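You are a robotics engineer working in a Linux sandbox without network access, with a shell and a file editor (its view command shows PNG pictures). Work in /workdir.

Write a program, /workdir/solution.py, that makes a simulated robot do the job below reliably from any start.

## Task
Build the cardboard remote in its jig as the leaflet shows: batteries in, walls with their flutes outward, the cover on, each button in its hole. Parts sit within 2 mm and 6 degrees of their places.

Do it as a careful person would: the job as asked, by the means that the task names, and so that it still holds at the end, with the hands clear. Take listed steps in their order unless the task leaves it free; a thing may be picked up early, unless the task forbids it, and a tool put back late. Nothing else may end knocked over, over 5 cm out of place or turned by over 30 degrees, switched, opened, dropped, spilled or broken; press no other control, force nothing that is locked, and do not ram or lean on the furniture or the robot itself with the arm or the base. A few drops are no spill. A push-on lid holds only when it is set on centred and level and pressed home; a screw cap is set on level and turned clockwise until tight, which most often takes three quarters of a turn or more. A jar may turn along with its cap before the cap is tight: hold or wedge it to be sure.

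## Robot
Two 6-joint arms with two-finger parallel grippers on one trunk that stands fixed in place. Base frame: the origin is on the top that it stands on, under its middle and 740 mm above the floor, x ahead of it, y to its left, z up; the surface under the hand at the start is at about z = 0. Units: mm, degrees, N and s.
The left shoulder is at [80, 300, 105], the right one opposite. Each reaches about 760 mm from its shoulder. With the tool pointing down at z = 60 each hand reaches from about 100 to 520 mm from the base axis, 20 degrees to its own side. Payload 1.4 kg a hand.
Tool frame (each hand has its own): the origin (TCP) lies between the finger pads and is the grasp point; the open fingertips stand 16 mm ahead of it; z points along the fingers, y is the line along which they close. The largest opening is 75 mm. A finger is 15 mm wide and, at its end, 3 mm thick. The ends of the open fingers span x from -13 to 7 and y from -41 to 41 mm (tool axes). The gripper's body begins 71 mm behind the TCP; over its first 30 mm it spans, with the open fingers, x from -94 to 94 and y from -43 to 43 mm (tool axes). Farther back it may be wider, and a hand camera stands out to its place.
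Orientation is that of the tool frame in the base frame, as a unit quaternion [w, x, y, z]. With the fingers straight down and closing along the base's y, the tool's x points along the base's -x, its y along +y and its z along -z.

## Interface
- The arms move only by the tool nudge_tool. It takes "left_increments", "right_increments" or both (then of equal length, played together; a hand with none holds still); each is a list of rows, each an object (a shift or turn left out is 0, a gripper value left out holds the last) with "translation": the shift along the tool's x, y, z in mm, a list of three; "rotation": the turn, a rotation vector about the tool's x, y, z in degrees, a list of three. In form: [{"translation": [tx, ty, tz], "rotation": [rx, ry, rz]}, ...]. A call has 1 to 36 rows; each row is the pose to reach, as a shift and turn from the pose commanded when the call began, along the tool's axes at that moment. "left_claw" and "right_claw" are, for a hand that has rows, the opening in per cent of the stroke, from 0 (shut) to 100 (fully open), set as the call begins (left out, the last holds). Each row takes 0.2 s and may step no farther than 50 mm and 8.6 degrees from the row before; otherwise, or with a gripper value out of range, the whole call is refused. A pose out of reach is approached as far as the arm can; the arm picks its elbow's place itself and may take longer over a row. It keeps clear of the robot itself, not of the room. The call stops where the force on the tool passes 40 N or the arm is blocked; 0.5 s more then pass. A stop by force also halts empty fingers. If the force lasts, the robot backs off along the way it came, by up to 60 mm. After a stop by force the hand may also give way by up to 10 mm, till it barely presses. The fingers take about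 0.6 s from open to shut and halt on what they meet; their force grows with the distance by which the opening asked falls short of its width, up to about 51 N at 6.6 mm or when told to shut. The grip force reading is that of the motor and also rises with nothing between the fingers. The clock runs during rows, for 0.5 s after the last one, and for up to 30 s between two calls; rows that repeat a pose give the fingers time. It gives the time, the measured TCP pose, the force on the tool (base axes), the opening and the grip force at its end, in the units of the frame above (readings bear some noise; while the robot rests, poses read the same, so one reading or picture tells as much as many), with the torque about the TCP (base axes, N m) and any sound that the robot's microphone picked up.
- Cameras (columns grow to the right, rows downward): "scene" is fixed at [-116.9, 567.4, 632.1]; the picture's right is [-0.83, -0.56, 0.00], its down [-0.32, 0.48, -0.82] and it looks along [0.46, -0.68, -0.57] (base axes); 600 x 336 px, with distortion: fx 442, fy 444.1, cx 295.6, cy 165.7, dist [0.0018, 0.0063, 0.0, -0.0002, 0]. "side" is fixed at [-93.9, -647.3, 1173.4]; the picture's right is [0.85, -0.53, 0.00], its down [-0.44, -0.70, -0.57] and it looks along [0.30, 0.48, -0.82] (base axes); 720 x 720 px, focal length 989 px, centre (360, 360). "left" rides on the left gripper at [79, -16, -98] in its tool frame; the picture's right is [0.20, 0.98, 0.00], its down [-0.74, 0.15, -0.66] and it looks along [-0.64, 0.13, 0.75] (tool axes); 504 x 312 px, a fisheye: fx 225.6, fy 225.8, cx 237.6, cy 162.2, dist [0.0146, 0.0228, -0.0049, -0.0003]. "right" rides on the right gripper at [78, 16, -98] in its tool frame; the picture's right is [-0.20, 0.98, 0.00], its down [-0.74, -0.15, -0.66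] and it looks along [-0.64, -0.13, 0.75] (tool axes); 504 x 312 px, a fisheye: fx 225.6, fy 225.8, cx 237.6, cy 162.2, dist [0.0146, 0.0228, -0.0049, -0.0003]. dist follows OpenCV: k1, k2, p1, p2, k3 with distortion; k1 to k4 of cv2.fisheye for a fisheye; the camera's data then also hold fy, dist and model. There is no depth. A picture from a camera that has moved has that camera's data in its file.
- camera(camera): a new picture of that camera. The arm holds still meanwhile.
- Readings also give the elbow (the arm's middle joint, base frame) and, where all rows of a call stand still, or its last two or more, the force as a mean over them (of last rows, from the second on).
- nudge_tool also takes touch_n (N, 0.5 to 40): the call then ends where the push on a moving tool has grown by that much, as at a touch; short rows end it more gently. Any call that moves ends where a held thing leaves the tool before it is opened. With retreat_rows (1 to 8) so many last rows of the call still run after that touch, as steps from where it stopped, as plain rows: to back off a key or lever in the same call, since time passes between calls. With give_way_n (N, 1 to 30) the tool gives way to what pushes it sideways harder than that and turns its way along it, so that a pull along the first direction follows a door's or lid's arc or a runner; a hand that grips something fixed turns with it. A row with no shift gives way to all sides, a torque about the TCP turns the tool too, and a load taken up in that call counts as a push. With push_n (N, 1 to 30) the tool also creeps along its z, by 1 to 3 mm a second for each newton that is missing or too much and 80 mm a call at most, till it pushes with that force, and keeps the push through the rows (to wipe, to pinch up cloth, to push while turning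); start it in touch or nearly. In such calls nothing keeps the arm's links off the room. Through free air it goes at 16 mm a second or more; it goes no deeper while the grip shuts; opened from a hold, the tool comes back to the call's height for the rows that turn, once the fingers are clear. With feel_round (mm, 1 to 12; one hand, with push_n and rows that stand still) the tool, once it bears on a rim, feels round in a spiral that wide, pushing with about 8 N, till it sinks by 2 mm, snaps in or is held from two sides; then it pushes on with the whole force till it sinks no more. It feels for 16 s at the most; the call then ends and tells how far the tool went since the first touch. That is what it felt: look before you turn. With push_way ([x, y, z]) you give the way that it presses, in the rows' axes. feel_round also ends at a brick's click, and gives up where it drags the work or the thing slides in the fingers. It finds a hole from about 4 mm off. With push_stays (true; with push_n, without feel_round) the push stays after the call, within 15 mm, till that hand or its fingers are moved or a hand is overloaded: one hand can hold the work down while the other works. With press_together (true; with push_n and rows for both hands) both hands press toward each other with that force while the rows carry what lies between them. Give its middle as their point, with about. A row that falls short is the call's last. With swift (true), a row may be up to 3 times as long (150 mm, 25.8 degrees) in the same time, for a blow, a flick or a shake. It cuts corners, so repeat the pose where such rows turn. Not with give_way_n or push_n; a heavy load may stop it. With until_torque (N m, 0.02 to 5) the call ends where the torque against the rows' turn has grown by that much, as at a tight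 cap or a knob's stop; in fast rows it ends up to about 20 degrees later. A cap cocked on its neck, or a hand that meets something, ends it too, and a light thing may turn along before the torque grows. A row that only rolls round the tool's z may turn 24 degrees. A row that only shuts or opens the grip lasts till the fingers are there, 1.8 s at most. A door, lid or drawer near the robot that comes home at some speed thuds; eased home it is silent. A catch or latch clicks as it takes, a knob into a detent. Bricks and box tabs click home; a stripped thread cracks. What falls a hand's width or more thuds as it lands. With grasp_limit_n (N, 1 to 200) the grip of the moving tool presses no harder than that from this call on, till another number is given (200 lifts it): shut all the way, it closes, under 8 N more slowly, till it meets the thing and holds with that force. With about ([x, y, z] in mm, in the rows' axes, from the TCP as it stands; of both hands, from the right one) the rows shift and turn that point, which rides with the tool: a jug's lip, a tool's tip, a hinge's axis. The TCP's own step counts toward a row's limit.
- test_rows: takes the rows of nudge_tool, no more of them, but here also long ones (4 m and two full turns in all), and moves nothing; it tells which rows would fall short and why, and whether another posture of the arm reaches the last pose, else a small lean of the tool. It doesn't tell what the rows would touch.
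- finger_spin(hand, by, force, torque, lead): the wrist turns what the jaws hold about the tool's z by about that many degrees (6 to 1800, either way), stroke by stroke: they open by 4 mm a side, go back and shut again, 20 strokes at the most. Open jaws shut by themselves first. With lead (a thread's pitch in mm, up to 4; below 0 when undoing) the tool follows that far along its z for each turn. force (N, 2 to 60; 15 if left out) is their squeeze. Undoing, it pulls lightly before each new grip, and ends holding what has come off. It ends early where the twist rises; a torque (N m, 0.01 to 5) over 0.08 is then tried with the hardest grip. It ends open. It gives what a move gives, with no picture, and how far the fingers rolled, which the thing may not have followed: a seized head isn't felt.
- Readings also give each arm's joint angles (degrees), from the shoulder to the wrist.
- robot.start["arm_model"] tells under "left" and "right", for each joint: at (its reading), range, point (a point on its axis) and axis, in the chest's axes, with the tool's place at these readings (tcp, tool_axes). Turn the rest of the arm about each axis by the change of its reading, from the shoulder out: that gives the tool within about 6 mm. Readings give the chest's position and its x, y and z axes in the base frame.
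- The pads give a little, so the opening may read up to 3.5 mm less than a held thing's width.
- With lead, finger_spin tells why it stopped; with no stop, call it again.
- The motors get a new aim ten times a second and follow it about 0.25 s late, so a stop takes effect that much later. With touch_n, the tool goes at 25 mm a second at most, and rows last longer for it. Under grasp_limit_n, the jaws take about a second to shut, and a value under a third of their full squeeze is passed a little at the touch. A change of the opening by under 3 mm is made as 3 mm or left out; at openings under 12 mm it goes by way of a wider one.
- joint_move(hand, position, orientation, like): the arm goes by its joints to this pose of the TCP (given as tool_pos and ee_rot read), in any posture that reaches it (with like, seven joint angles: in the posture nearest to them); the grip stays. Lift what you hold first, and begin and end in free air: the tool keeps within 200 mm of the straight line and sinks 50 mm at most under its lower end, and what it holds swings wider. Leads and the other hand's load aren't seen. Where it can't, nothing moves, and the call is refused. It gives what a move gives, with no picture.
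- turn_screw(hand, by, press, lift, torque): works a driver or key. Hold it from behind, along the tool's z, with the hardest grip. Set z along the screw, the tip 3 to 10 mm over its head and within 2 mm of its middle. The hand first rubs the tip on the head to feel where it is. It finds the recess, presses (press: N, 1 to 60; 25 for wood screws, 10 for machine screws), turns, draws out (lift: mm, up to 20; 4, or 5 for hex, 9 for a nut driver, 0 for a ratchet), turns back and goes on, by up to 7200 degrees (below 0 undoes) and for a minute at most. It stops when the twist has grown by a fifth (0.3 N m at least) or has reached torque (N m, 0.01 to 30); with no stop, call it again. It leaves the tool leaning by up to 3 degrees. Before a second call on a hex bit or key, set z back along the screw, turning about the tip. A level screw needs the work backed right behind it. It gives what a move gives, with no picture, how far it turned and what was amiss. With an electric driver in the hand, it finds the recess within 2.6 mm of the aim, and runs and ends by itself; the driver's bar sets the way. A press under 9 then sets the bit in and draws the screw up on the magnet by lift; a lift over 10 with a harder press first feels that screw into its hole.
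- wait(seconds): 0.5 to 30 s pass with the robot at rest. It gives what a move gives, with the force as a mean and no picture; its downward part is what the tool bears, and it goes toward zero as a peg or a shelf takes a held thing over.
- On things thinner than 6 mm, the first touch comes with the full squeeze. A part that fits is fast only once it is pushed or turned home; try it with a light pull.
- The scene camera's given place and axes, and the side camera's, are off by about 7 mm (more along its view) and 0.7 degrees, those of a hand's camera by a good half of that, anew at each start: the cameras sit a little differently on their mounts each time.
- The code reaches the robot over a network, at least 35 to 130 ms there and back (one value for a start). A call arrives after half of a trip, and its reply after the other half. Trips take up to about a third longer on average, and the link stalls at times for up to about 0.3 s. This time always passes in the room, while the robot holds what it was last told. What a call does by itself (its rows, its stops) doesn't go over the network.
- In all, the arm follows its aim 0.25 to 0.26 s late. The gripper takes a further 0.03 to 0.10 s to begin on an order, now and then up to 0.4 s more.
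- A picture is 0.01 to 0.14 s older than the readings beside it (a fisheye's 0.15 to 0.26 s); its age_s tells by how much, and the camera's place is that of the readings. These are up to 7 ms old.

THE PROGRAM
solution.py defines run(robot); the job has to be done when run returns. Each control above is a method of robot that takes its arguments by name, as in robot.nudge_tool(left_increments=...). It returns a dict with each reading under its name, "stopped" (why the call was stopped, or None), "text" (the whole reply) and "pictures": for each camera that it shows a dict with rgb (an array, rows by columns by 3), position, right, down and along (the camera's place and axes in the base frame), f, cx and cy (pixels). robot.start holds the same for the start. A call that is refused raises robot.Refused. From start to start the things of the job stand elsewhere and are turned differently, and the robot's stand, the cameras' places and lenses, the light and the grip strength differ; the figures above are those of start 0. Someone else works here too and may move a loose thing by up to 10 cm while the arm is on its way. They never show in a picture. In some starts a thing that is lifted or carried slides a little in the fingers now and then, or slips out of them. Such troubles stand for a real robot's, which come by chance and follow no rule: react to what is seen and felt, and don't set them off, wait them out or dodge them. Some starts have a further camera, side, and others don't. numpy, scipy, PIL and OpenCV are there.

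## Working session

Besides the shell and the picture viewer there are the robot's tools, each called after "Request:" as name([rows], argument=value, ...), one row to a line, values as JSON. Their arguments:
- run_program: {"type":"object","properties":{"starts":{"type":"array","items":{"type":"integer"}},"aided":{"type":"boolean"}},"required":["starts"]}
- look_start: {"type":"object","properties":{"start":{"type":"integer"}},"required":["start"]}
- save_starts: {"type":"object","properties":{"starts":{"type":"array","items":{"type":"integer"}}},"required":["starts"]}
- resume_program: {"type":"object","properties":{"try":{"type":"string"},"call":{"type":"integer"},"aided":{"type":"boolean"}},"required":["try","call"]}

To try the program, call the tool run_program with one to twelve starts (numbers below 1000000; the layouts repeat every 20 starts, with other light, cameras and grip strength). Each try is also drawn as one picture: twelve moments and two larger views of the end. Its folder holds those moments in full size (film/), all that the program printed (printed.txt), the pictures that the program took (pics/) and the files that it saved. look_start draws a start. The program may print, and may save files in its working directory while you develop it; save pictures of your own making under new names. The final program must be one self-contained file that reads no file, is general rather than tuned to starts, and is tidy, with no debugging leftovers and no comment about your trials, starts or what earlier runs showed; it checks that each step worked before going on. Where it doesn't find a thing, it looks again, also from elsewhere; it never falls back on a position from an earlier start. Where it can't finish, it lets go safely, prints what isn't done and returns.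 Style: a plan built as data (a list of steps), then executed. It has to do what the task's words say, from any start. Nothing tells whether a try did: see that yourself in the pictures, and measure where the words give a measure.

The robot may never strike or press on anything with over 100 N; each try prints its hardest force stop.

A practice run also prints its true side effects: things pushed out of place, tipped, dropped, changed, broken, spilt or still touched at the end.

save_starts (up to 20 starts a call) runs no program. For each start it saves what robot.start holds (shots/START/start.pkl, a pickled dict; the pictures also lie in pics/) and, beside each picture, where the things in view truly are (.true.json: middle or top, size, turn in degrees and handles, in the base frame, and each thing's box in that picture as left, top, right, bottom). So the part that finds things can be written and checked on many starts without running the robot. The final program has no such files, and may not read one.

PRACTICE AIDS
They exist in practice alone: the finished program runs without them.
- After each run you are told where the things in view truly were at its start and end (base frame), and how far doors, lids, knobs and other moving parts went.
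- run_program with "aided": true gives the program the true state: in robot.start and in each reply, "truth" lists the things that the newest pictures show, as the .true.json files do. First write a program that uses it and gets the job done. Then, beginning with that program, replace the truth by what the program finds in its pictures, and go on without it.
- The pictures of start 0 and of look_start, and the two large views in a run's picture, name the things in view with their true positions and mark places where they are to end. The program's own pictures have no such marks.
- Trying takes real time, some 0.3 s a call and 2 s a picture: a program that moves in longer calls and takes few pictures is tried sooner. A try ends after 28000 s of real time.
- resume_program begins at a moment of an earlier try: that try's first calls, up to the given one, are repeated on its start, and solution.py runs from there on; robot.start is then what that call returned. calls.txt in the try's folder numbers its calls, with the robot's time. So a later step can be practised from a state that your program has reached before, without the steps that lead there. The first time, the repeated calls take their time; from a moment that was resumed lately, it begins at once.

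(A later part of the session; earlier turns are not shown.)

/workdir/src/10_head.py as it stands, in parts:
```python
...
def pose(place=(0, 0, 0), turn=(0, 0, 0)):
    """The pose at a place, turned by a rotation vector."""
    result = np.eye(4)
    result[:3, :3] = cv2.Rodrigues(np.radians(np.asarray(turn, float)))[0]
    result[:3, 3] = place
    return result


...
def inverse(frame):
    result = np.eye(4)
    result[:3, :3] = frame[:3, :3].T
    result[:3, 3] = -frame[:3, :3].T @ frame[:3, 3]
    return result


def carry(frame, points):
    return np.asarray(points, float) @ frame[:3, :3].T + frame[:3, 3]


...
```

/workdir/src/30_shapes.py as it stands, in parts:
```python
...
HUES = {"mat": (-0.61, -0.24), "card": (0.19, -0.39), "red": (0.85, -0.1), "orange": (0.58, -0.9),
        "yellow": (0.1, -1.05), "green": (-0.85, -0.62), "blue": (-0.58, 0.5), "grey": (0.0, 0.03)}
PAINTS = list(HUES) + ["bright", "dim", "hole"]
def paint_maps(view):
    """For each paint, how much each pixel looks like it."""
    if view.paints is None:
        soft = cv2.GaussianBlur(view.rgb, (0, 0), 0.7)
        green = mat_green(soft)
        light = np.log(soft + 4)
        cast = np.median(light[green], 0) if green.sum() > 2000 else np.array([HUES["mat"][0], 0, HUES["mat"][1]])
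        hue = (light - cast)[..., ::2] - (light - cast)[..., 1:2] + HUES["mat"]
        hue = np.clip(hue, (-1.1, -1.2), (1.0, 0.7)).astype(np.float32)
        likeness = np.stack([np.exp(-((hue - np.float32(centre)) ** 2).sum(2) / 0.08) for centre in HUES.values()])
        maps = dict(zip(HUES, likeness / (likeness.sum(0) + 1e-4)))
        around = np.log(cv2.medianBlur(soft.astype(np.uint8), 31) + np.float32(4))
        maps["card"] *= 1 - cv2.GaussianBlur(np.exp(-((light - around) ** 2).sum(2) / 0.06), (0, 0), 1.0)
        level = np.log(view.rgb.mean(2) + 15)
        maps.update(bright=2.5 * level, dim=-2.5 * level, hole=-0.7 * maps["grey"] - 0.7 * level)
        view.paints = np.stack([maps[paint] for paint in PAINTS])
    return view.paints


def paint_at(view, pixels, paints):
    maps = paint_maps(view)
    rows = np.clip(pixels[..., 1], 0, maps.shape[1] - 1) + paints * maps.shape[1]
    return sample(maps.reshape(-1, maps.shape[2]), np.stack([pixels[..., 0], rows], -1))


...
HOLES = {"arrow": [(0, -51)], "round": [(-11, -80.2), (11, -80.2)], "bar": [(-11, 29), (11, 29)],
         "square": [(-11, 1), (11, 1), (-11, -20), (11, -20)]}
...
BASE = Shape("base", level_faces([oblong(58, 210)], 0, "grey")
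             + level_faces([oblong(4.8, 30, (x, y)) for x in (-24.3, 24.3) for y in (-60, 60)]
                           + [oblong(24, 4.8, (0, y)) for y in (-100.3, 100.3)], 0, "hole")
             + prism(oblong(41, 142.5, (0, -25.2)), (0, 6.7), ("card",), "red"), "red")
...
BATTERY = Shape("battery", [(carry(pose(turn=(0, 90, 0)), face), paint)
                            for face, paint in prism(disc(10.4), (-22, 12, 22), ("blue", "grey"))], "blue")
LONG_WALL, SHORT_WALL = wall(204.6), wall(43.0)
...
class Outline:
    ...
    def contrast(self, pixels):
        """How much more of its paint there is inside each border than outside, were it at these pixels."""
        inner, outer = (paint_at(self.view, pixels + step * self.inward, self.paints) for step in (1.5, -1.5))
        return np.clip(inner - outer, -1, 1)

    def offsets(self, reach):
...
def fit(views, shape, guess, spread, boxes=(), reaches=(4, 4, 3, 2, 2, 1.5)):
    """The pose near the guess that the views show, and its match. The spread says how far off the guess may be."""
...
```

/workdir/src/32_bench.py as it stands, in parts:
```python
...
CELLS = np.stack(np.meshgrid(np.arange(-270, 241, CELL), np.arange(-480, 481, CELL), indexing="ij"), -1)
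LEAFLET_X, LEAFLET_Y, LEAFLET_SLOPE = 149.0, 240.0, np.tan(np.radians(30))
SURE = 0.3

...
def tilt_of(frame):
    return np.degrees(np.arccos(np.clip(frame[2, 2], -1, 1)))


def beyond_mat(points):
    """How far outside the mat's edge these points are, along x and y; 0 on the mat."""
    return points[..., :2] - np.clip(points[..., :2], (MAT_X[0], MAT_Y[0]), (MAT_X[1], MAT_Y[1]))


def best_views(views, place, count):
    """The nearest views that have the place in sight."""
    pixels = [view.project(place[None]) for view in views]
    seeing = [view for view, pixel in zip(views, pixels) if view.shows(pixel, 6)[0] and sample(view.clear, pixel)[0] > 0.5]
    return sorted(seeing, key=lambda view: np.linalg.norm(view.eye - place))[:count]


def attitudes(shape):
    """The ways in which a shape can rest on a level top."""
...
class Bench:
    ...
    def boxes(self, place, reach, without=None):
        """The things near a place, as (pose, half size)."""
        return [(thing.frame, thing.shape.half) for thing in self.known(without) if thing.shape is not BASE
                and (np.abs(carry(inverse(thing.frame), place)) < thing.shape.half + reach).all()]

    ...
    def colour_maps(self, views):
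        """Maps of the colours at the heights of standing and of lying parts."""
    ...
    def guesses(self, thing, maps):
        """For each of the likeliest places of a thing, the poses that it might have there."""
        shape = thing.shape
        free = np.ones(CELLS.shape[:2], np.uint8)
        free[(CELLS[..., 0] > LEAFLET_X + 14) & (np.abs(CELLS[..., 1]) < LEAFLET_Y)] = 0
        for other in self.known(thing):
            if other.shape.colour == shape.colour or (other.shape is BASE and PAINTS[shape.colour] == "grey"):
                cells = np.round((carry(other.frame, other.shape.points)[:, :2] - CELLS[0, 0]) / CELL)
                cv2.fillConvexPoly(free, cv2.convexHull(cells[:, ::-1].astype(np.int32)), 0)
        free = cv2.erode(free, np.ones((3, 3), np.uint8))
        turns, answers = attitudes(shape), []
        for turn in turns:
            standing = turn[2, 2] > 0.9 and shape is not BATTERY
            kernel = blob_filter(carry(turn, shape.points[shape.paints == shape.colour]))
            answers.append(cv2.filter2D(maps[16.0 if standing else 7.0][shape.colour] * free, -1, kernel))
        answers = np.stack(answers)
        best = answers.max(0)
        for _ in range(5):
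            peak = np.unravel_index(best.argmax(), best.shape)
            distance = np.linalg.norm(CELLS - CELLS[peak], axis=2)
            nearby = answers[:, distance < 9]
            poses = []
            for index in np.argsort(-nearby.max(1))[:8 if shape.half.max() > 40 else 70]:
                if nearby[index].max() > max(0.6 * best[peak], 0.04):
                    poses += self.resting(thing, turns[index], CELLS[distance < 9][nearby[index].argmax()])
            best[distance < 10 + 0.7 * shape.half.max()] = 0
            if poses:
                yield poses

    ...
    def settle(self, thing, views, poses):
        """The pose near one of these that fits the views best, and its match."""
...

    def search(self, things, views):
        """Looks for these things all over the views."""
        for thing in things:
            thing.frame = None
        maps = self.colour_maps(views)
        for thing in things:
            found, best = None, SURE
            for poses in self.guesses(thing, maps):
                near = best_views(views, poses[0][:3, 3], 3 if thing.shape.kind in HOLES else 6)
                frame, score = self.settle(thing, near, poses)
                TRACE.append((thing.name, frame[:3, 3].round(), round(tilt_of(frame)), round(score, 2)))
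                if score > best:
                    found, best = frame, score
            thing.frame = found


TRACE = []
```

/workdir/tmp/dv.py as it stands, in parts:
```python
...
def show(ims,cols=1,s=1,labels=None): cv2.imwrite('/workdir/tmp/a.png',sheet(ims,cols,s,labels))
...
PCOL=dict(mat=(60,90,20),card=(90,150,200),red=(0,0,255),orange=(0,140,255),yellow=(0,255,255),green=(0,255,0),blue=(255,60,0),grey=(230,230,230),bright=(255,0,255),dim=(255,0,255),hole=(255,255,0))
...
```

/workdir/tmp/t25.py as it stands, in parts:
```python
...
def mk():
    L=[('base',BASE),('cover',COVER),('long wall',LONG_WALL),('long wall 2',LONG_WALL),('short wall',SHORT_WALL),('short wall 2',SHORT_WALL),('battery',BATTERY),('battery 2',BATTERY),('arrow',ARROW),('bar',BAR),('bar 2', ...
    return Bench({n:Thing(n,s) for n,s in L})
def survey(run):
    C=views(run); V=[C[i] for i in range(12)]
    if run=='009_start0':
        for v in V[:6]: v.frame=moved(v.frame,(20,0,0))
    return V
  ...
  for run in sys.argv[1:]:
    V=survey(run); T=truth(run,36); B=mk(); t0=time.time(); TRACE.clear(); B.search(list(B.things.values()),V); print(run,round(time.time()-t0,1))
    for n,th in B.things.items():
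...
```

View /workdir/tmp/a.png

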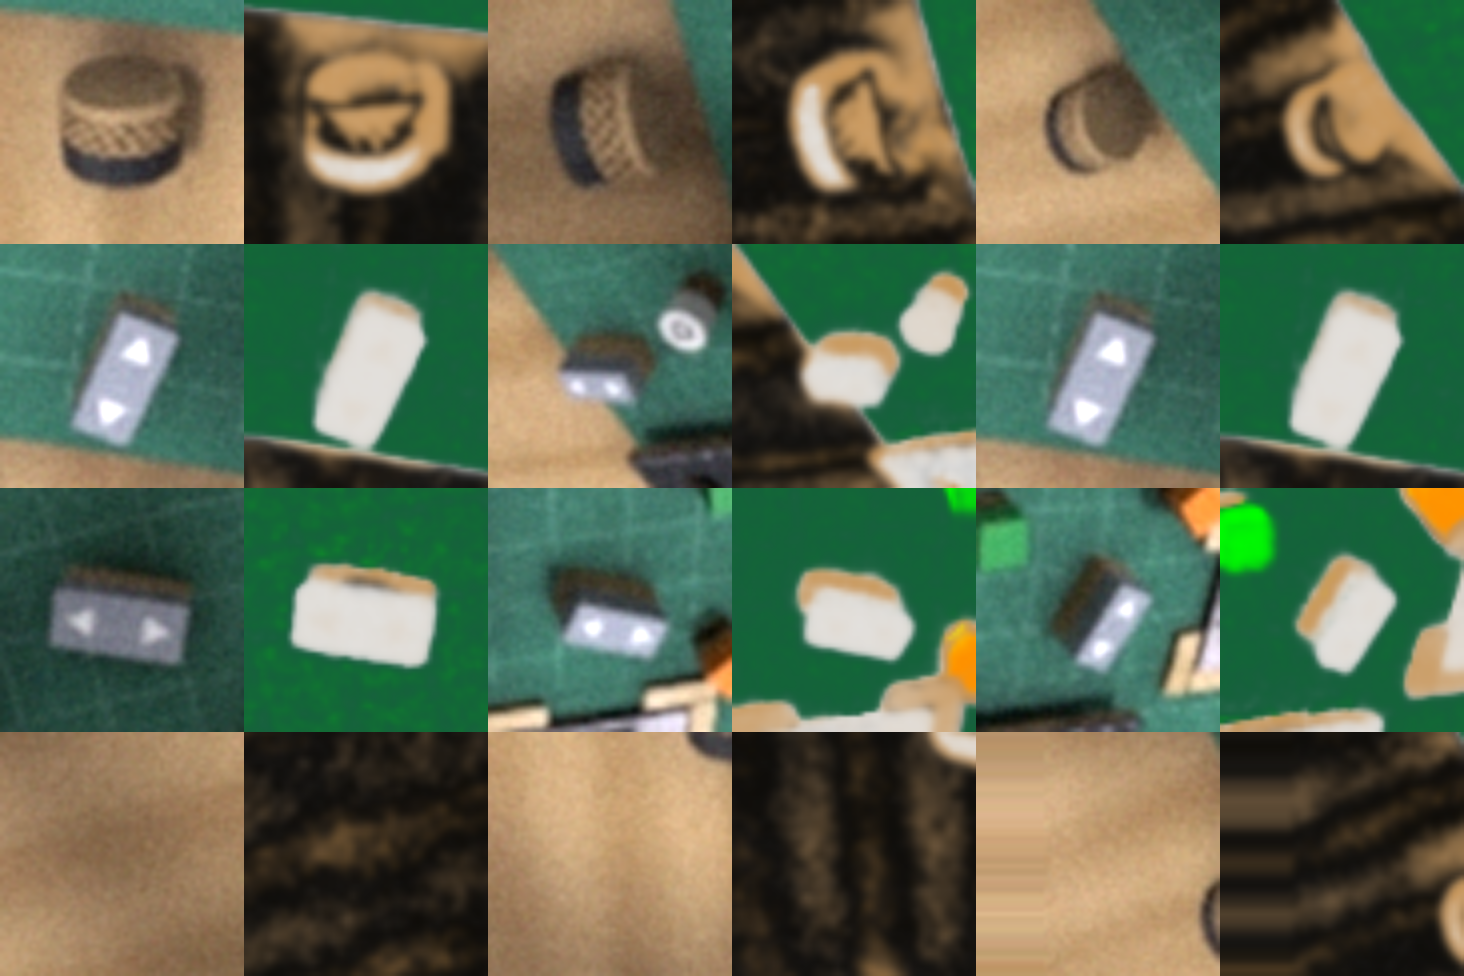

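```bash
cd /workdir && python - <<'E'
s=open('src/32_bench.py').read()
s=s.replace("""        free[(CELLS[..., 0] > LEAFLET_X + 14) & (np.abs(CELLS[..., 1]) < LEAFLET_Y)] = 0
""","")
s=s.replace("""        answers = np.stack(answers)
        best = answers.max(0)
        for _ in range(5):""","""        before_leaflet = np.where(np.abs(CELLS[..., 1]) < LEAFLET_Y, (LEAFLET_X - CELLS[..., 0]) / 25, 1)
        answers = np.stack(answers) * (cv2.erode(free, np.ones((5, 5), np.uint8)) * np.clip(before_leaflet, 0, 1))
        best = answers.max(0)
        for _ in range(7):""")
s=s.replace("""        for thing in things:
            found, best = None, SURE
            for poses in self.guesses(thing, maps):
                near = best_views(views, poses[0][:3, 3], 3 if thing.shape.kind in HOLES else 6)
                frame, score = self.settle(thing, near, poses)
                TRACE.append((thing.name, frame[:3, 3].round(), round(tilt_of(frame)), round(score, 2)))
                if score > best:
                    found, best = frame, score
            thing.frame = found
""","""        for thing in things:
            found, best = None, LIKELY
            for poses in self.guesses(thing, maps):
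                near = best_views(views, poses[0][:3, 3], 3 if thing.shape.kind in HOLES else 6)
                frame, score = self.settle(thing, near, poses)
                TRACE.append((thing.name, frame[:3, 3].round(), round(tilt_of(frame)), round(score, 2)))
                if score > best and not self.boxes(frame[:3, 3], 3, thing):
                    found, best = frame, score
                if best > SURE:
                    break
            thing.frame = found
""")
s=s.replace("SURE = 0.3","LIKELY, SURE = 0.3, 0.45")
open('src/32_bench.py','w').write(s)
s=open('src/30_shapes.py').read()
s=s.replace("""        inner, outer = (paint_at(self.view, pixels + step * self.inward, self.paints) for step in (1.5, -1.5))
        return np.clip(inner - outer, -1, 1)
""","""        sides = np.stack([pixels + 1.5 * self.inward, pixels - 1.5 * self.inward])
        inner, outer = paint_at(self.view, sides, self.paints)
        step = np.abs(np.subtract(*paint_at(self.view, sides, PAINTS.index("bright"))))
        by_light = np.where(self.paints < len(HUES), 0.6 * inner * outer * np.minimum(step, 1), 0)
        return np.clip(inner - outer + by_light, -1, 1)
""")
s=s.replace("""        around = np.log(cv2.medianBlur(soft.astype(np.uint8), 31) + np.float32(4))
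        maps["card"] *= 1 - cv2.GaussianBlur(np.exp(-((light - around) ** 2).sum(2) / 0.06), (0, 0), 1.0)
""","")
s=s.replace("(-22, 12, 22)","(-22, 11, 22)")
open('src/30_shapes.py','w').write(s)
s=open('tmp/t25.py').read()
s=s.replace("B.search(list(B.things.values()),V)","B.things['base'].frame,sc=fit(V,BASE,pose((0,0,14.5)),(3,3,.3,.1,.1,2)); TRACE.append(('base',0,0,sc)); B.search(list(B.things.values())[1:],V)")
open('tmp/t25.py','w').write(s)
E
cd tmp; export OMP_NUM_THREADS=1; (python t25.py 010_start14 010_start8 010_start3 010_start10 > o1.txt &  python t25.py 010_start18 010_start19 009_start0 009_start2 009_start9 > o2.txt; wait); cat o1.txt o2.txt | grep -v '^0' | sort -s -k1,2 | awk '{$1=$1};1'; grep -h '^0' o1.txt o2.txt
```

```text
arrow NONE [0.27, 0.18, 0.16, 0.14, 0.09, 0.09, 0.08]
arrow [ 0.1 0. -0. ] yaw -0.1 tilt 0 0 [0.63]
arrow [ 0. -0.1 -0.01] yaw 0.2 tilt 0 0 [0.7]
arrow [ 0.04 -0.03 -0.04] yaw 0.2 tilt 0 0 [0.73]
arrow [ 0.04 -0.05 -0. ] yaw 1.5 tilt 0 0 [0.66]
arrow [-0.03 0.01 -0. ] yaw 0.0 tilt 0 0 [0.66]
arrow [-0.06 -0.08 -0. ] yaw 1.4 tilt 0 0 [0.6]
arrow [-0.33 -0.13 0.27] yaw 3.3 tilt 31 30 [0.55, 0.28, 0.16]
arrow [0.03 0.03 0. ] yaw -0.1 tilt 0 0 [0.74]
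bar 2 [0.31 0.34 0.25] yaw 1.8 tilt 28 27 [0.57]
bar 2 [ 0.33 -0.1 0. ] yaw -0.9 tilt 0 0 [0.53]
bar 2 [ 0.16 -0.09 0. ] yaw -0.4 tilt 0 0 [0.64]
bar 2 [0.12 0.03 0.01] yaw -0.2 tilt 0 0 [0.56]
bar 2 [0.1 0.07 0.01] yaw 0.4 tilt 0 0 [0.66]
bar 2 [0.17 0. 0. ] yaw -0.7 tilt 0 0 [0.71]
bar 2 [-0.02 0.02 0.02] yaw 0.0 tilt 0 0 [0.65]
bar 2 [ 0.04 -0.09 0. ] yaw -0.4 tilt 0 0 [0.64]
bar 2 [0.04 0.07 0.01] yaw -0.3 tilt 0 0 [0.64]
bar [ 0.17 0.12 -0. ] yaw -0.5 tilt 0 0 [0.63]
bar [ 0.01 0.1 -0.01] yaw 0.1 tilt 0 0 [0.66]
bar [ 0.07 -0.03 0.01] yaw 1.0 tilt 0 0 [0.64]
bar [0.01 0.02 0.01] yaw 0.4 tilt 0 0 [0.64]
bar [0.07 0.05 0. ] yaw 0.2 tilt 0 0 [0.6]
bar [0.09 0.04 0.01] yaw -0.2 tilt 0 0 [0.63]
bar [0.09 0.02 0.02] yaw 0.1 tilt 0 0 [0.63]
bar [0.1 0.01 0.01] yaw 0.5 tilt 0 0 [0.67]
bar [0.16 0.1 0.01] yaw 0.1 tilt 0 0 [0.6]
base [ 0.01 0.1 14.31] [0.05 0.13 0.05] [0.6473874678067425]
base [ 0.02 0.12 14.3 ] [0.03 0.14 0.04] [0.6095393684616286]
base [ 0.01 0.07 14.36] [0.04 0.11 0.03] [0.6608520053896225]
base [ 0. 0.08 14.34] [0.05 0.16 0.03] [0.6503315471599191]
base [ 0.03 0.07 14.42] [0.01 0.08 0. ] [0.7433086377849979]
base [ 0.01 0.09 14.39] [0.05 0.07 0.03] [0.6626752891041595]
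base [-0. 0.13 14.31] [0.05 0.15 0.05] [0.5983727216409341]
base [-0. 0.09 14.35] [0.03 0.13 0.04] [0.6707438340876546]
base [-0.01 0.12 14.35] [0.07 0.09 0.07] [0.6579527475259994]
battery 2 [0.16 0.15 0.32] yaw -44.2 tilt 0 90 [0.76]
battery 2 [0.1 0.15 0.44] yaw -43.7 tilt 0 90 [0.77]
battery 2 [0.08 0.14 0.29] yaw -43.9 tilt 0 90 [0.77]
battery 2 [0.07 0.12 0.28] yaw 41.3 tilt 0 90 [0.75]
battery 2 [0.07 0.11 0.35] yaw 40.2 tilt 0 90 [0.77]
battery 2 [0.16 0.13 0.32] yaw 44.2 tilt 0 90 [0.77]
battery 2 [0.01 0.26 0.49] yaw 44.2 tilt 0 90 [0.74]
battery 2 [0.07 0.19 0.47] yaw -41.9 tilt 0 90 [0.77]
battery 2 [0.08 0.12 0.29] yaw -42.3 tilt 0 90 [0.76]
battery [-0.08 0.2 0.14] yaw 44.8 tilt 0 90 [0.73]
battery [0.04 0.16 0.4 ] yaw -44.2 tilt 0 90 [0.77]
battery [0.04 0.04 0.07] yaw 44.2 tilt 0 90 [0.72]
battery [0.09 0.25 0.52] yaw 41.0 tilt 0 90 [0.76]
battery [0.1 0.14 0.27] yaw -43.8 tilt 0 90 [0.76]
battery [0.11 0.21 0.48] yaw -44.6 tilt 0 90 [0.77]
battery [0.11 0.07 0.13] yaw 40.4 tilt 0 90 [0.76]
battery [0.11 0.14 0.4 ] yaw -43.2 tilt 0 90 [0.77]
battery [0.15 0.15 0.29] yaw -41.3 tilt 0 90 [0.77]
cover [-0.01 -0.19 2.15] yaw -0.0 tilt 1 0 [0.69]
cover [-0.03 -0.06 1.56] yaw 0.1 tilt 2 0 [0.56]
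cover [-0.04 -0.29 2.19] yaw 0.3 tilt 1 0 [0.57]
cover [-0.05 -0.13 2. ] yaw 0.0 tilt 1 0 [0.61]
cover [-0.09 0.01 2.17] yaw -0.1 tilt 1 0 [0.67]
cover [-0.1 -0.16 2.2 ] yaw 0.0 tilt 1 0 [0.66]
cover [-0.14 -0.13 2.21] yaw -0.0 tilt 1 0 [0.65]
cover [-0.14 -0.1 2.26] yaw -0.1 tilt 1 0 [0.66]
cover [-0.14 -0.18 2.09] yaw -0.1 tilt 1 0 [0.63]
long wall [-0.18 -0.01 2.91] yaw 0.0 tilt 0 0 [0.54]
long wall 2 [ 0.4 -0.02 2.91] yaw 0.1 tilt 0 0 [0.52]
long wall [-0.33 0.08 3. ] yaw 0.1 tilt 0 0 [0.58]
long wall 2 [ -0.52 -105.29 2.95] yaw -0.3 tilt 0 0 [0.38, 0.21, 0.15, 0.12, 0.04, 0.03, 0.03]
long wall [-0.23 -0.02 3.07] yaw 0.1 tilt 0 0 [0.54]
long wall 2 [0.35 0.1 2.78] yaw 0.2 tilt 0 0 [0.49]
long wall [-0.23 0.13 2.9 ] yaw 0.0 tilt 0 0 [0.44, 0.4, 0.35, 0.22, 0.15, 0.04, 0.03]
long wall 2 [ -0.34 -105.91 2.83] yaw -0.2 tilt 0 0 [0.33, 0.19, 0.06, 0.04, 0.04, 0.03, 0.03]
long wall [-0.32 0.23 3.12] yaw 0.0 tilt 0 0 [0.58]
long wall 2 [ 0.18 -0.18 3. ] yaw -0.1 tilt 0 0 [0.55, 0.21, 0.18]
long wall [-0.44 -0. 3.32] yaw 0.0 tilt 0 0 [0.63]
long wall 2 [0.17 0.38 2.88] yaw -0.1 tilt 0 0 [0.53, 0.24, 0.16]
long wall [-0.39 0.08 3.05] yaw 0.1 tilt 1 0 [0.6]
long wall 2 [ 0.29 -0.19 3.18] yaw -0.1 tilt 0 0 [0.5]
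long wall [-0.38 -0.11 3.11] yaw 0.0 tilt 0 0 [0.55]
long wall 2 [ -0.36 -106.32 3.06] yaw -0.1 tilt 0 0 [0.39, 0.3, 0.17, 0.14, 0.12, 0.07, 0.03]
long wall [-0.21 -0.08 3.06] yaw 0.1 tilt 0 0 [0.53]
long wall 2 [ -0.35 -107.96 3.12] yaw -0.1 tilt 0 0 [0.32, 0.28, 0.21, 0.13, 0.03, 0.03, 0.02]
round r [ 0.05 0. -0. ] yaw 2.1 tilt 0 0 [0.82]
round r [ 0.05 0.03 -0.01] yaw -3.0 tilt 0 0 [0.73]
round r [ 0.01 -0.04 -0. ] yaw -5.1 tilt 0 0 [0.74]
round r [0.03 0.07 0.01] yaw 0.1 tilt 0 0 [0.74]
round r [ 0.08 0.17 -0.01] yaw 4.0 tilt 0 0 [0.75]
round r [ 0.03 0.04 -0.02] yaw -7.0 tilt 0 0 [0.8]
round r [0.01 0.04 0. ] yaw -4.6 tilt 0 0 [0.84]
round r [-0.03 0.02 -0. ] yaw -3.4 tilt 0 0 [0.74]
round r [ 0.09 0.03 -0.01] yaw -5.1 tilt 0 0 [0.79]
round w [ 0.06 -0.07 -0.01] yaw -3.4 tilt 0 0 [0.55]
round w [0.11 0.02 0.01] yaw -2.7 tilt 0 0 [0.57]
round w [ 0.04 -0.04 -0. ] yaw 6.2 tilt 0 0 [0.54]
round w [ 1.91 -0.95 0.13] yaw -1.9 tilt 89 90 [0.32, 0.22, 0.21, 0.21, 0.19, 0.19, 0.0]
round w [ 0.03 0.11 -0. ] yaw 4.8 tilt 0 0 [0.55]
round w [ 0.1 -0.11 -0. ] yaw 2.0 tilt 0 0 [0.62]
round w [ 0.09 -0.02 -0. ] yaw -2.7 tilt 0 0 [0.64]
round w [-0. -0.05 0. ] yaw -2.3 tilt 0 0 [0.61]
round w [ 0.03 -0.04 -0. ] yaw -1.8 tilt 0 0 [0.58]
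short wall [-0.09 -0.38 3.13] yaw -0.4 tilt 0 0 [0.47]
short wall 2 [-0.15 0.23 2.58] yaw -0.1 tilt 0 0 [0.44, 0.26, 0.25, 0.25, 0.13, 0.1, 0.09]
short wall [-0.23 0.21 2.79] yaw 0.1 tilt 0 0 [0.46, 0.42, 0.1]
short wall 2 [-0.14 -0.39 3.09] yaw -0.5 tilt 0 0 [0.42, 0.39, 0.36, 0.26, 0.24, 0.13, 0.1]
short wall [-0.01 -0.39 3.15] yaw -0.1 tilt 0 0 [0.47]
short wall 2 [-0.17 0.19 2.53] yaw -0.3 tilt 0 0 [0.4, 0.28, 0.26, 0.25, 0.17, 0.15, 0.12]
short wall [-0.09 0.19 2.62] yaw 0.1 tilt 0 0 [0.43, 0.38, 0.35, 0.26, 0.26, 0.15, 0.09]
short wall 2 [-0.26 -0.86 3.45] yaw 1.0 tilt 0 0 [0.38, 0.35, 0.26, 0.25, 0.18, 0.15, 0.09]
short wall [-0.12 -0.33 3.11] yaw -0.3 tilt 0 0 [0.63]
short wall 2 [-0.23 0.15 2.6 ] yaw -0.0 tilt 0 0 [0.48, 0.14]
short wall [-0.12 -0.32 3.06] yaw -0.4 tilt 0 0 [0.6]
short wall 2 [-0.32 0.18 2.57] yaw -0.3 tilt 0 0 [0.43, 0.3, 0.19, 0.19, 0.16, 0.11, 0.09]
short wall [137.19 -35.49 -3.49] yaw -0.3 tilt 1 0 [0.45, 0.44, 0.4, 0.28, 0.26, 0.1, 0.1]
short wall 2 [-0.24 -0.41 3.06] yaw -0.5 tilt 0 0 [0.44, 0.4, 0.28, 0.26, 0.19, 0.1, 0.1]
short wall [-0.28 0.18 2.8 ] yaw 0.0 tilt 0 0 [0.48, 0.41, 0.13]
short wall 2 [-0.17 -0.52 3.09] yaw 0.2 tilt 0 0 [0.41, 0.37, 0.36, 0.25, 0.23, 0.15, 0.13]
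short wall [-0.12 -0.39 3.16] yaw -0.3 tilt 0 0 [0.47]
short wall 2 [-0.19 0.18 2.6 ] yaw -0.0 tilt 0 0 [0.45, 0.12]
square blue [ 0. 0.07 -0.01] yaw 2.2 tilt 0 0 [0.61]
square blue [ 0.04 0.16 -0.01] yaw 0.2 tilt 0 0 [0.55]
square blue [0.11 0.05 0. ] yaw -0.6 tilt 0 0 [0.6]
square blue [0. 0.03 0.01] yaw -0.4 tilt 0 0 [0.55]
square blue [-0.91 -0.52 -0.48] yaw 2.3 tilt 92 90 [0.33, 0.2, 0.07]
square blue [ 0.07 0.03 -0.01] yaw 0.6 tilt 0 0 [0.69]
square blue [-0.39 -0.01 0. ] yaw 1.5 tilt 0 0 [0.6]
square blue [ 0.21 0.15 -0.01] yaw 0.9 tilt 0 0 [0.58]
square blue [0.07 0. 0. ] yaw 0.5 tilt 0 0 [0.63]
square green [-0.09 -0.01 -0. ] yaw -1.1 tilt 0 0 [0.57]
square green [ 0.1 -0.17 0.01] yaw 1.9 tilt 0 0 [0.52]
square green [ 0.05 0.07 -0. ] yaw -2.3 tilt 0 0 [0.48]
square green [0. 0.2 0.01] yaw -0.3 tilt 0 0 [0.52]
square green [ 0.11 -0.09 0.01] yaw 1.0 tilt 0 0 [0.54]
square green [-0.06 0.03 -0.01] yaw -2.9 tilt 0 0 [0.58]
square green [-0.02 0.02 0. ] yaw 0.2 tilt 0 0 [0.54]
square green [-0.02 0.04 -0. ] yaw -1.1 tilt 0 0 [0.53]
square green [ 0.07 0.22 -0.01] yaw -1.1 tilt 0 0 [0.54]
square orange [-0.57 -0.4 -0.55] yaw 2.0 tilt 81 90 [0.5]
square orange [0.19 0.41 0. ] yaw -2.5 tilt 0 0 [0.61]
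square orange [ 0.08 -0.19 0.01] yaw 0.7 tilt 0 0 [0.58]
square orange [-0.02 0.03 0. ] yaw 0.5 tilt 0 0 [0.6]
square orange [-0.11 0.26 0.01] yaw 2.1 tilt 0 0 [0.59]
square orange [-0.03 -0.08 0. ] yaw 2.6 tilt 0 0 [0.57]
square orange [-0.04 -0.16 0.01] yaw 0.9 tilt 0 0 [0.51]
square orange [-1.06 -0.66 -0. ] yaw 1.1 tilt 0 0 [0.62]
square orange [-0.09 -0.21 -0. ] yaw -1.9 tilt 0 0 [0.6]
square yellow [-0.29 -0.03 0. ] yaw 2.7 tilt 0 0 [0.66]
square yellow [0.07 0.1 0. ] yaw -0.2 tilt 0 0 [0.61]
square yellow [0.12 0.01 0.01] yaw 0.6 tilt 0 0 [0.66]
square yellow [-0.03 -0.19 0. ] yaw -2.4 tilt 0 0 [0.61]
square yellow [-0.01 -0.06 0.01] yaw -1.9 tilt 0 0 [0.6]
square yellow [-0.18 0.58 -0.49] yaw 1.2 tilt 87 90 [0.54, 0.37]
square yellow [ 0.06 0.03 -0. ] yaw 1.1 tilt 0 0 [0.62]
square yellow [ 0.08 -0.02 0.01] yaw -0.7 tilt 0 0 [0.67]
square yellow [-0.05 -0.05 0. ] yaw -0.0 tilt 0 0 [0.61]
010_start14 12.3
010_start8 13.8
010_start3 14.1
010_start10 18.4
010_start18 12.3
010_start19 11.9
009_start0 13.4
009_start2 16.6
009_start9 14.9
```

```bash
cd /workdir
python - <<'E'
s=open('src/32_bench.py').read()
a=s.index("        for thing in things:\n            found, best = None, LIKELY")
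b=s.index("TRACE = []")
s=s[:a]+"""        for least, thing in itertools.product((SURE, LIKELY), things):
            for poses in self.guesses(thing, maps) if thing.frame is None else ():
                near = best_views(views, poses[0][:3, 3], 3 if thing.shape.kind in HOLES else 6)
                frame, score = self.settle(thing, near, poses)
                TRACE.append((thing.name, frame[:3, 3].round(), round(tilt_of(frame)), round(score, 2)))
                if score > least and not self.boxes(frame[:3, 3], 10 if thing.shape.kind == "wall" else 3, thing):
                    thing.frame, least = frame, score
                if least > SURE:
                    break


"""+s[b:]
s=s.replace("LIKELY, SURE = 0.3, 0.45","LIKELY, SURE = 0.22, 0.42")
open('src/32_bench.py','w').write(s)
E
cd tmp; cat > t27.py <<'E'
from t25 import *
run='010_start8'; V=survey(run); B=mk(); B.things['base'].frame=pose((0,0,14.5)); TRACE.clear()
B.search([B.things[n] for n in('long wall','long wall 2')],V)
for t in TRACE: print(t)
M=B.colour_maps(V)
ims=[np.tensordot(M[h],np.array([PCOL[p] for p in PAINTS[:8]]),(0,0)).astype(np.uint8)[::-1,::-1] for h in M]+[np.dstack([(255*M[16.][2]**.5).astype(np.uint8)[::-1,::-1]]*3)]
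show([np.ascontiguousarray(i) for i in ims],2,1.7)
E
python t27.py
```

```text
('long wall', array([ 60., 235.,  24.]), 0, np.float64(0.58))
('long wall 2', array([-87.,  57.,  24.]), 0, np.float64(0.03))
('long wall 2', array([ 59., 130.,  24.]), 0, np.float64(0.38))
('long wall 2', array([-57., 134.,  24.]), 0, np.float64(0.04))
('long wall 2', array([-108.,  -28.,   25.]), 0, np.float64(0.03))
('long wall 2', array([-40., 308.,  24.]), 0, np.float64(0.12))
('long wall 2', array([-147.,  309.,   24.]), 0, np.float64(0.15))
('long wall 2', array([ 70., 232.,  10.]), 90, np.float64(0.21))
('long wall 2', array([-87.,  57.,  24.]), 0, np.float64(0.03))
('long wall 2', array([ 59., 130.,  24.]), 0, np.float64(0.38))
('long wall 2', array([-57., 134.,  24.]), 0, np.float64(0.04))
('long wall 2', array([-108.,  -28.,   25.]), 0, np.float64(0.03))
('long wall 2', array([-40., 308.,  24.]), 0, np.float64(0.12))
('long wall 2', array([-147.,  309.,   24.]), 0, np.float64(0.15))
('long wall 2', array([ 70., 232.,  10.]), 90, np.float64(0.21))
```

View /workdir/tmp/a.png

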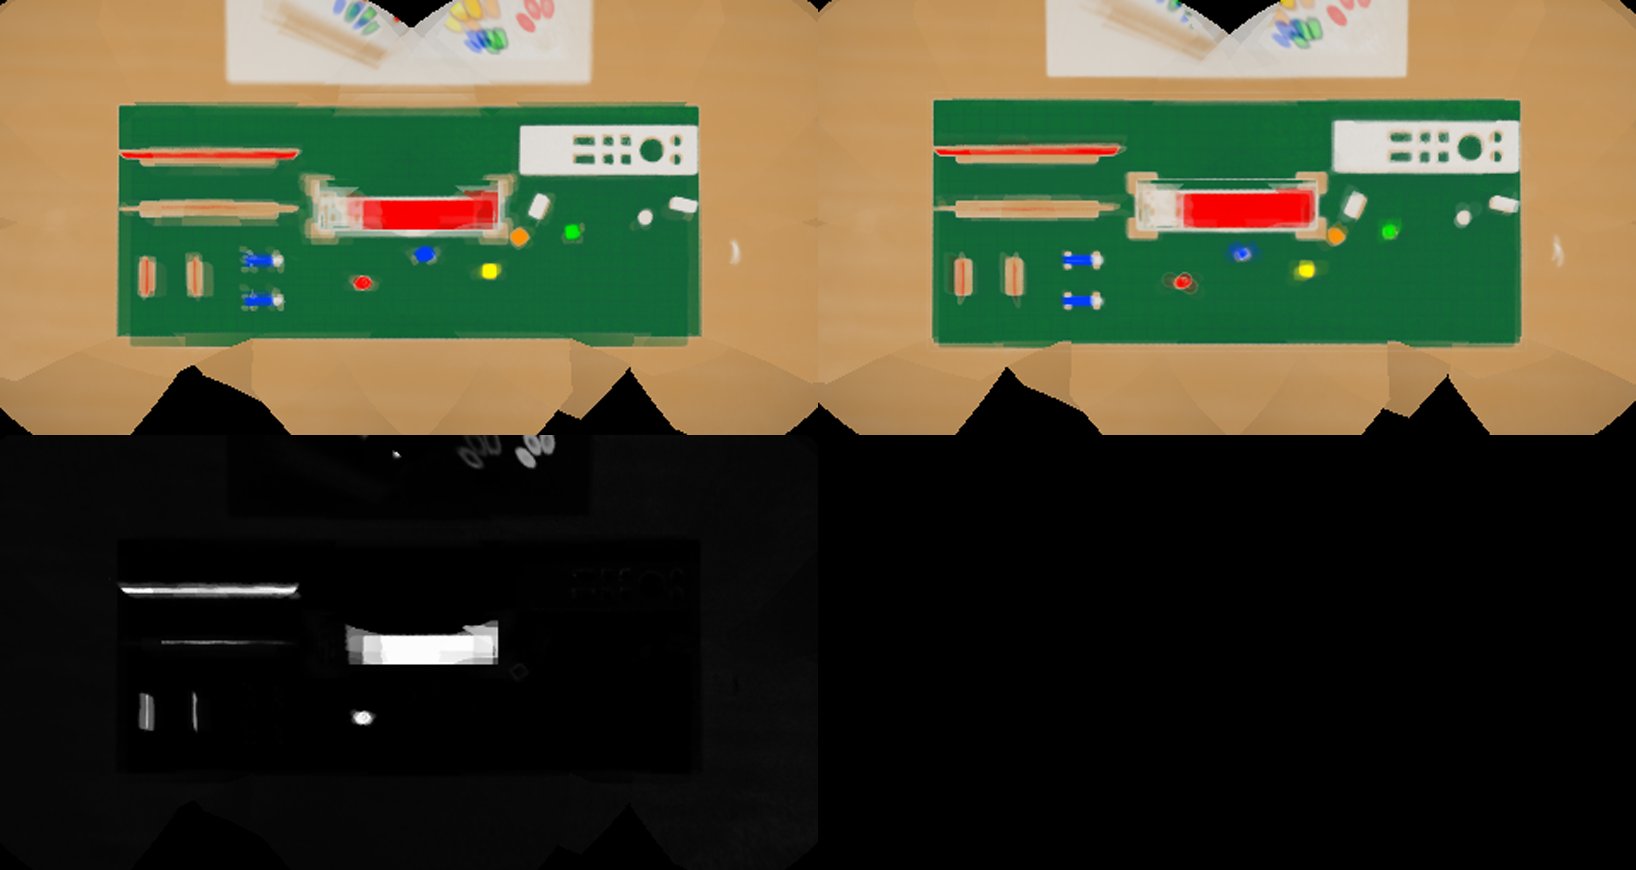

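```bash
cd /workdir && python - <<'E'
s=open('src/32_bench.py').read()
s=s.replace("""            answers.append(cv2.filter2D(maps[16.0 if standing else 7.0][shape.colour] * free, -1, kernel))
""","""            colours = maps[16.0 if standing else 7.0]
            answers.append(cv2.filter2D((colours[shape.colour] + flutes * colours[PAINTS.index("card")]) * free, -1, kernel))
""")
s=s.replace("""        turns, answers = attitudes(shape), []
""","""        flutes = np.float32(0.5 * (shape.kind == "wall")) * ~beyond_mat(CELLS * 1.04).any(2)
        turns, answers = attitudes(shape), []
""")
s=s.replace("""if score > least and not self.boxes(frame[:3, 3], 10 if thing.shape.kind == "wall" else 3, thing):""","if score > least and not self.is_taken(thing, frame):")
s=s.replace("""    def search(self""","""    def is_taken(self, thing, frame):
        \"\"\"Whether another known thing is where this one would be.\"\"\"
        points, margin = carry(frame, thing.shape.points), 10 if thing.shape.kind == "wall" else 0
        return any((np.abs(carry(inverse(box), points)) < half + margin).all(1).mean() > 0.3
                   for box, half in self.boxes(frame[:3, 3], 110, thing))

    def search(self""")
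open('src/32_bench.py','w').write(s)
E
cd tmp; export OMP_NUM_THREADS=1; (python t25.py 010_start14 010_start8 010_start3 010_start10 > o1.txt &  python t25.py 010_start18 010_start19 009_start0 009_start2 009_start9 > o2.txt; wait); cat o1.txt o2.txt | grep -E 'wall|NONE|tilt [0-9]+ 90' | grep -v battery | sort -s -k1,2 | awk '{$1=$1};1' | cut -c1-90; grep -h '^0' o1.txt o2.txt | xargs
```

```text
arrow NONE [0.27, 0.18, 0.16, 0.14, 0.1, 0.1, 0.09, 0.09, 0.09, 0.09, 0.08, 0.08, 0.04, 0.
long wall [-0.18 -0.01 2.91] yaw 0.0 tilt 0 0 [0.54]
long wall 2 [71.7 -9.29 -5.53] yaw 0.1 tilt 0 0 [0.45, 0.39, 0.37, 0.36]
long wall [-0.36 -0.03 3.07] yaw 0.1 tilt 0 0 [0.59]
long wall 2 [71.45 -7.72 -5.09] yaw -0.1 tilt 0 0 [0.46, 0.37, 0.37, 0.36]
long wall [-0.27 -0.15 3.12] yaw 0.1 tilt 0 0 [0.54]
long wall 2 [71.55 -7.85 -5.27] yaw 0.1 tilt 0 0 [0.44, 0.36, 0.36, 0.36]
long wall [-0.23 0.13 2.9 ] yaw 0.0 tilt 0 0 [0.44]
long wall 2 [ 70.89 -463.56 -4.78] yaw 0.1 tilt 0 0 [0.44, 0.36, 0.36]
long wall [-0.3 0.25 3.11] yaw 0.0 tilt 0 0 [0.58]
long wall 2 [71.75 -9.2 -5.5 ] yaw 0.1 tilt 0 0 [0.45, 0.38, 0.36]
long wall [-0.44 -0. 3.32] yaw 0.0 tilt 0 0 [0.63]
long wall 2 [ 71.38 -461.17 -5.12] yaw -0.0 tilt 0 0 [0.45, 0.35, 0.34]
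long wall [-0.39 0.08 3.05] yaw 0.1 tilt 1 0 [0.6]
long wall 2 [ 70.85 -275.09 -4.72] yaw 0.1 tilt 0 0 [0.54, 0.37, 0.36, 0.36]
long wall [-0.66 -0.59 3.48] yaw 0.2 tilt 1 0 [0.55]
long wall 2 [71.52 -7.44 -5.12] yaw -0.1 tilt 0 0 [0.43, 0.39, 0.37, 0.36]
long wall [-0.24 -0.18 3.09] yaw 0.1 tilt 0 0 [0.53]
long wall 2 [71.55 -8.87 -5.18] yaw 0.0 tilt 0 0 [0.43, 0.37, 0.36]
round w [ 1.91 -0.95 0.13] yaw -1.9 tilt 89 90 [0.32, 0.32, 0.22, 0.22, 0.21, 0.21, 0.21, 
short wall [-0.09 -0.38 3.13] yaw -0.4 tilt 0 0 [0.47]
short wall 2 [ 214.68 -501.97 -2.65] yaw 0.1 tilt 0 0 [0.38, 0.37, 0.36, 0.36, 0.32, 0.32,
short wall [-0.14 -0.39 3.09] yaw -0.5 tilt 0 0 [0.42, 0.42, 0.31, 0.31, 0.27, 0.27, 0.26,
short wall 2 [-0.23 0.21 2.79] yaw 0.1 tilt 0 0 [0.46, 0.42, 0.31, 0.31, 0.27, 0.27, 0.26,
short wall [-0.01 -0.39 3.15] yaw -0.1 tilt 0 0 [0.47]
short wall 2 [ 215.08 -542.21 -2.97] yaw 0.3 tilt 0 0 [0.32, 0.32, 0.31, 0.31, 0.3, 0.3, 0
short wall [-0.26 -0.86 3.45] yaw 1.0 tilt 0 0 [0.38, 0.38, 0.32, 0.32, 0.3, 0.3, 0.28, 0.
short wall 2 [214.93 3.53 -2.54] yaw 0.3 tilt 0 0 [0.38, 0.32, 0.32, 0.3, 0.3, 0.28, 0.28,
short wall [-0.12 -0.33 3.11] yaw -0.3 tilt 0 0 [0.63]
short wall 2 [-0.23 0.15 2.6 ] yaw -0.0 tilt 0 0 [0.48, 0.33, 0.33, 0.33, 0.33, 0.31, 0.31
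short wall [-0.12 -0.32 3.06] yaw -0.4 tilt 0 0 [0.6]
short wall 2 [-0.32 0.18 2.57] yaw -0.3 tilt 0 0 [0.43, 0.3, 0.3, 0.29, 0.29, 0.27, 0.27, 
short wall [-0.24 -0.41 3.06] yaw -0.5 tilt 0 0 [0.44]
short wall 2 [-0.31 0.11 2.9 ] yaw 1.1 tilt 0 0 [0.4, 0.4, 0.36, 0.36, 0.3, 0.3, 0.26, 0.2
short wall [-0.28 0.18 2.8 ] yaw 0.0 tilt 0 0 [0.48, 0.41, 0.22]
short wall 2 [-0.17 -0.52 3.09] yaw 0.2 tilt 0 0 [0.41, 0.41, 0.26, 0.26, 0.26, 0.26, 0.26
short wall [-0.12 -0.39 3.16] yaw -0.3 tilt 0 0 [0.47]
short wall 2 [-0.19 0.18 2.6 ] yaw -0.0 tilt 0 0 [0.45, 0.37, 0.32, 0.32, 0.31, 0.27, 0.11
square blue [-0.91 -0.52 -0.48] yaw 2.3 tilt 92 90 [0.33, 0.33, 0.2, 0.2, 0.07, 0.07]
square orange [-0.57 -0.4 -0.55] yaw 2.0 tilt 81 90 [0.5]
square yellow [-0.18 0.58 -0.49] yaw 1.2 tilt 87 90 [0.54, 0.37]
010_start14 13.5 010_start8 17.6 010_start3 16.5 010_start10 19.2 010_start18 14.7 010_start19 14.0 009_start0 15.9 009_start2 16.4 009_start9 15.2
```

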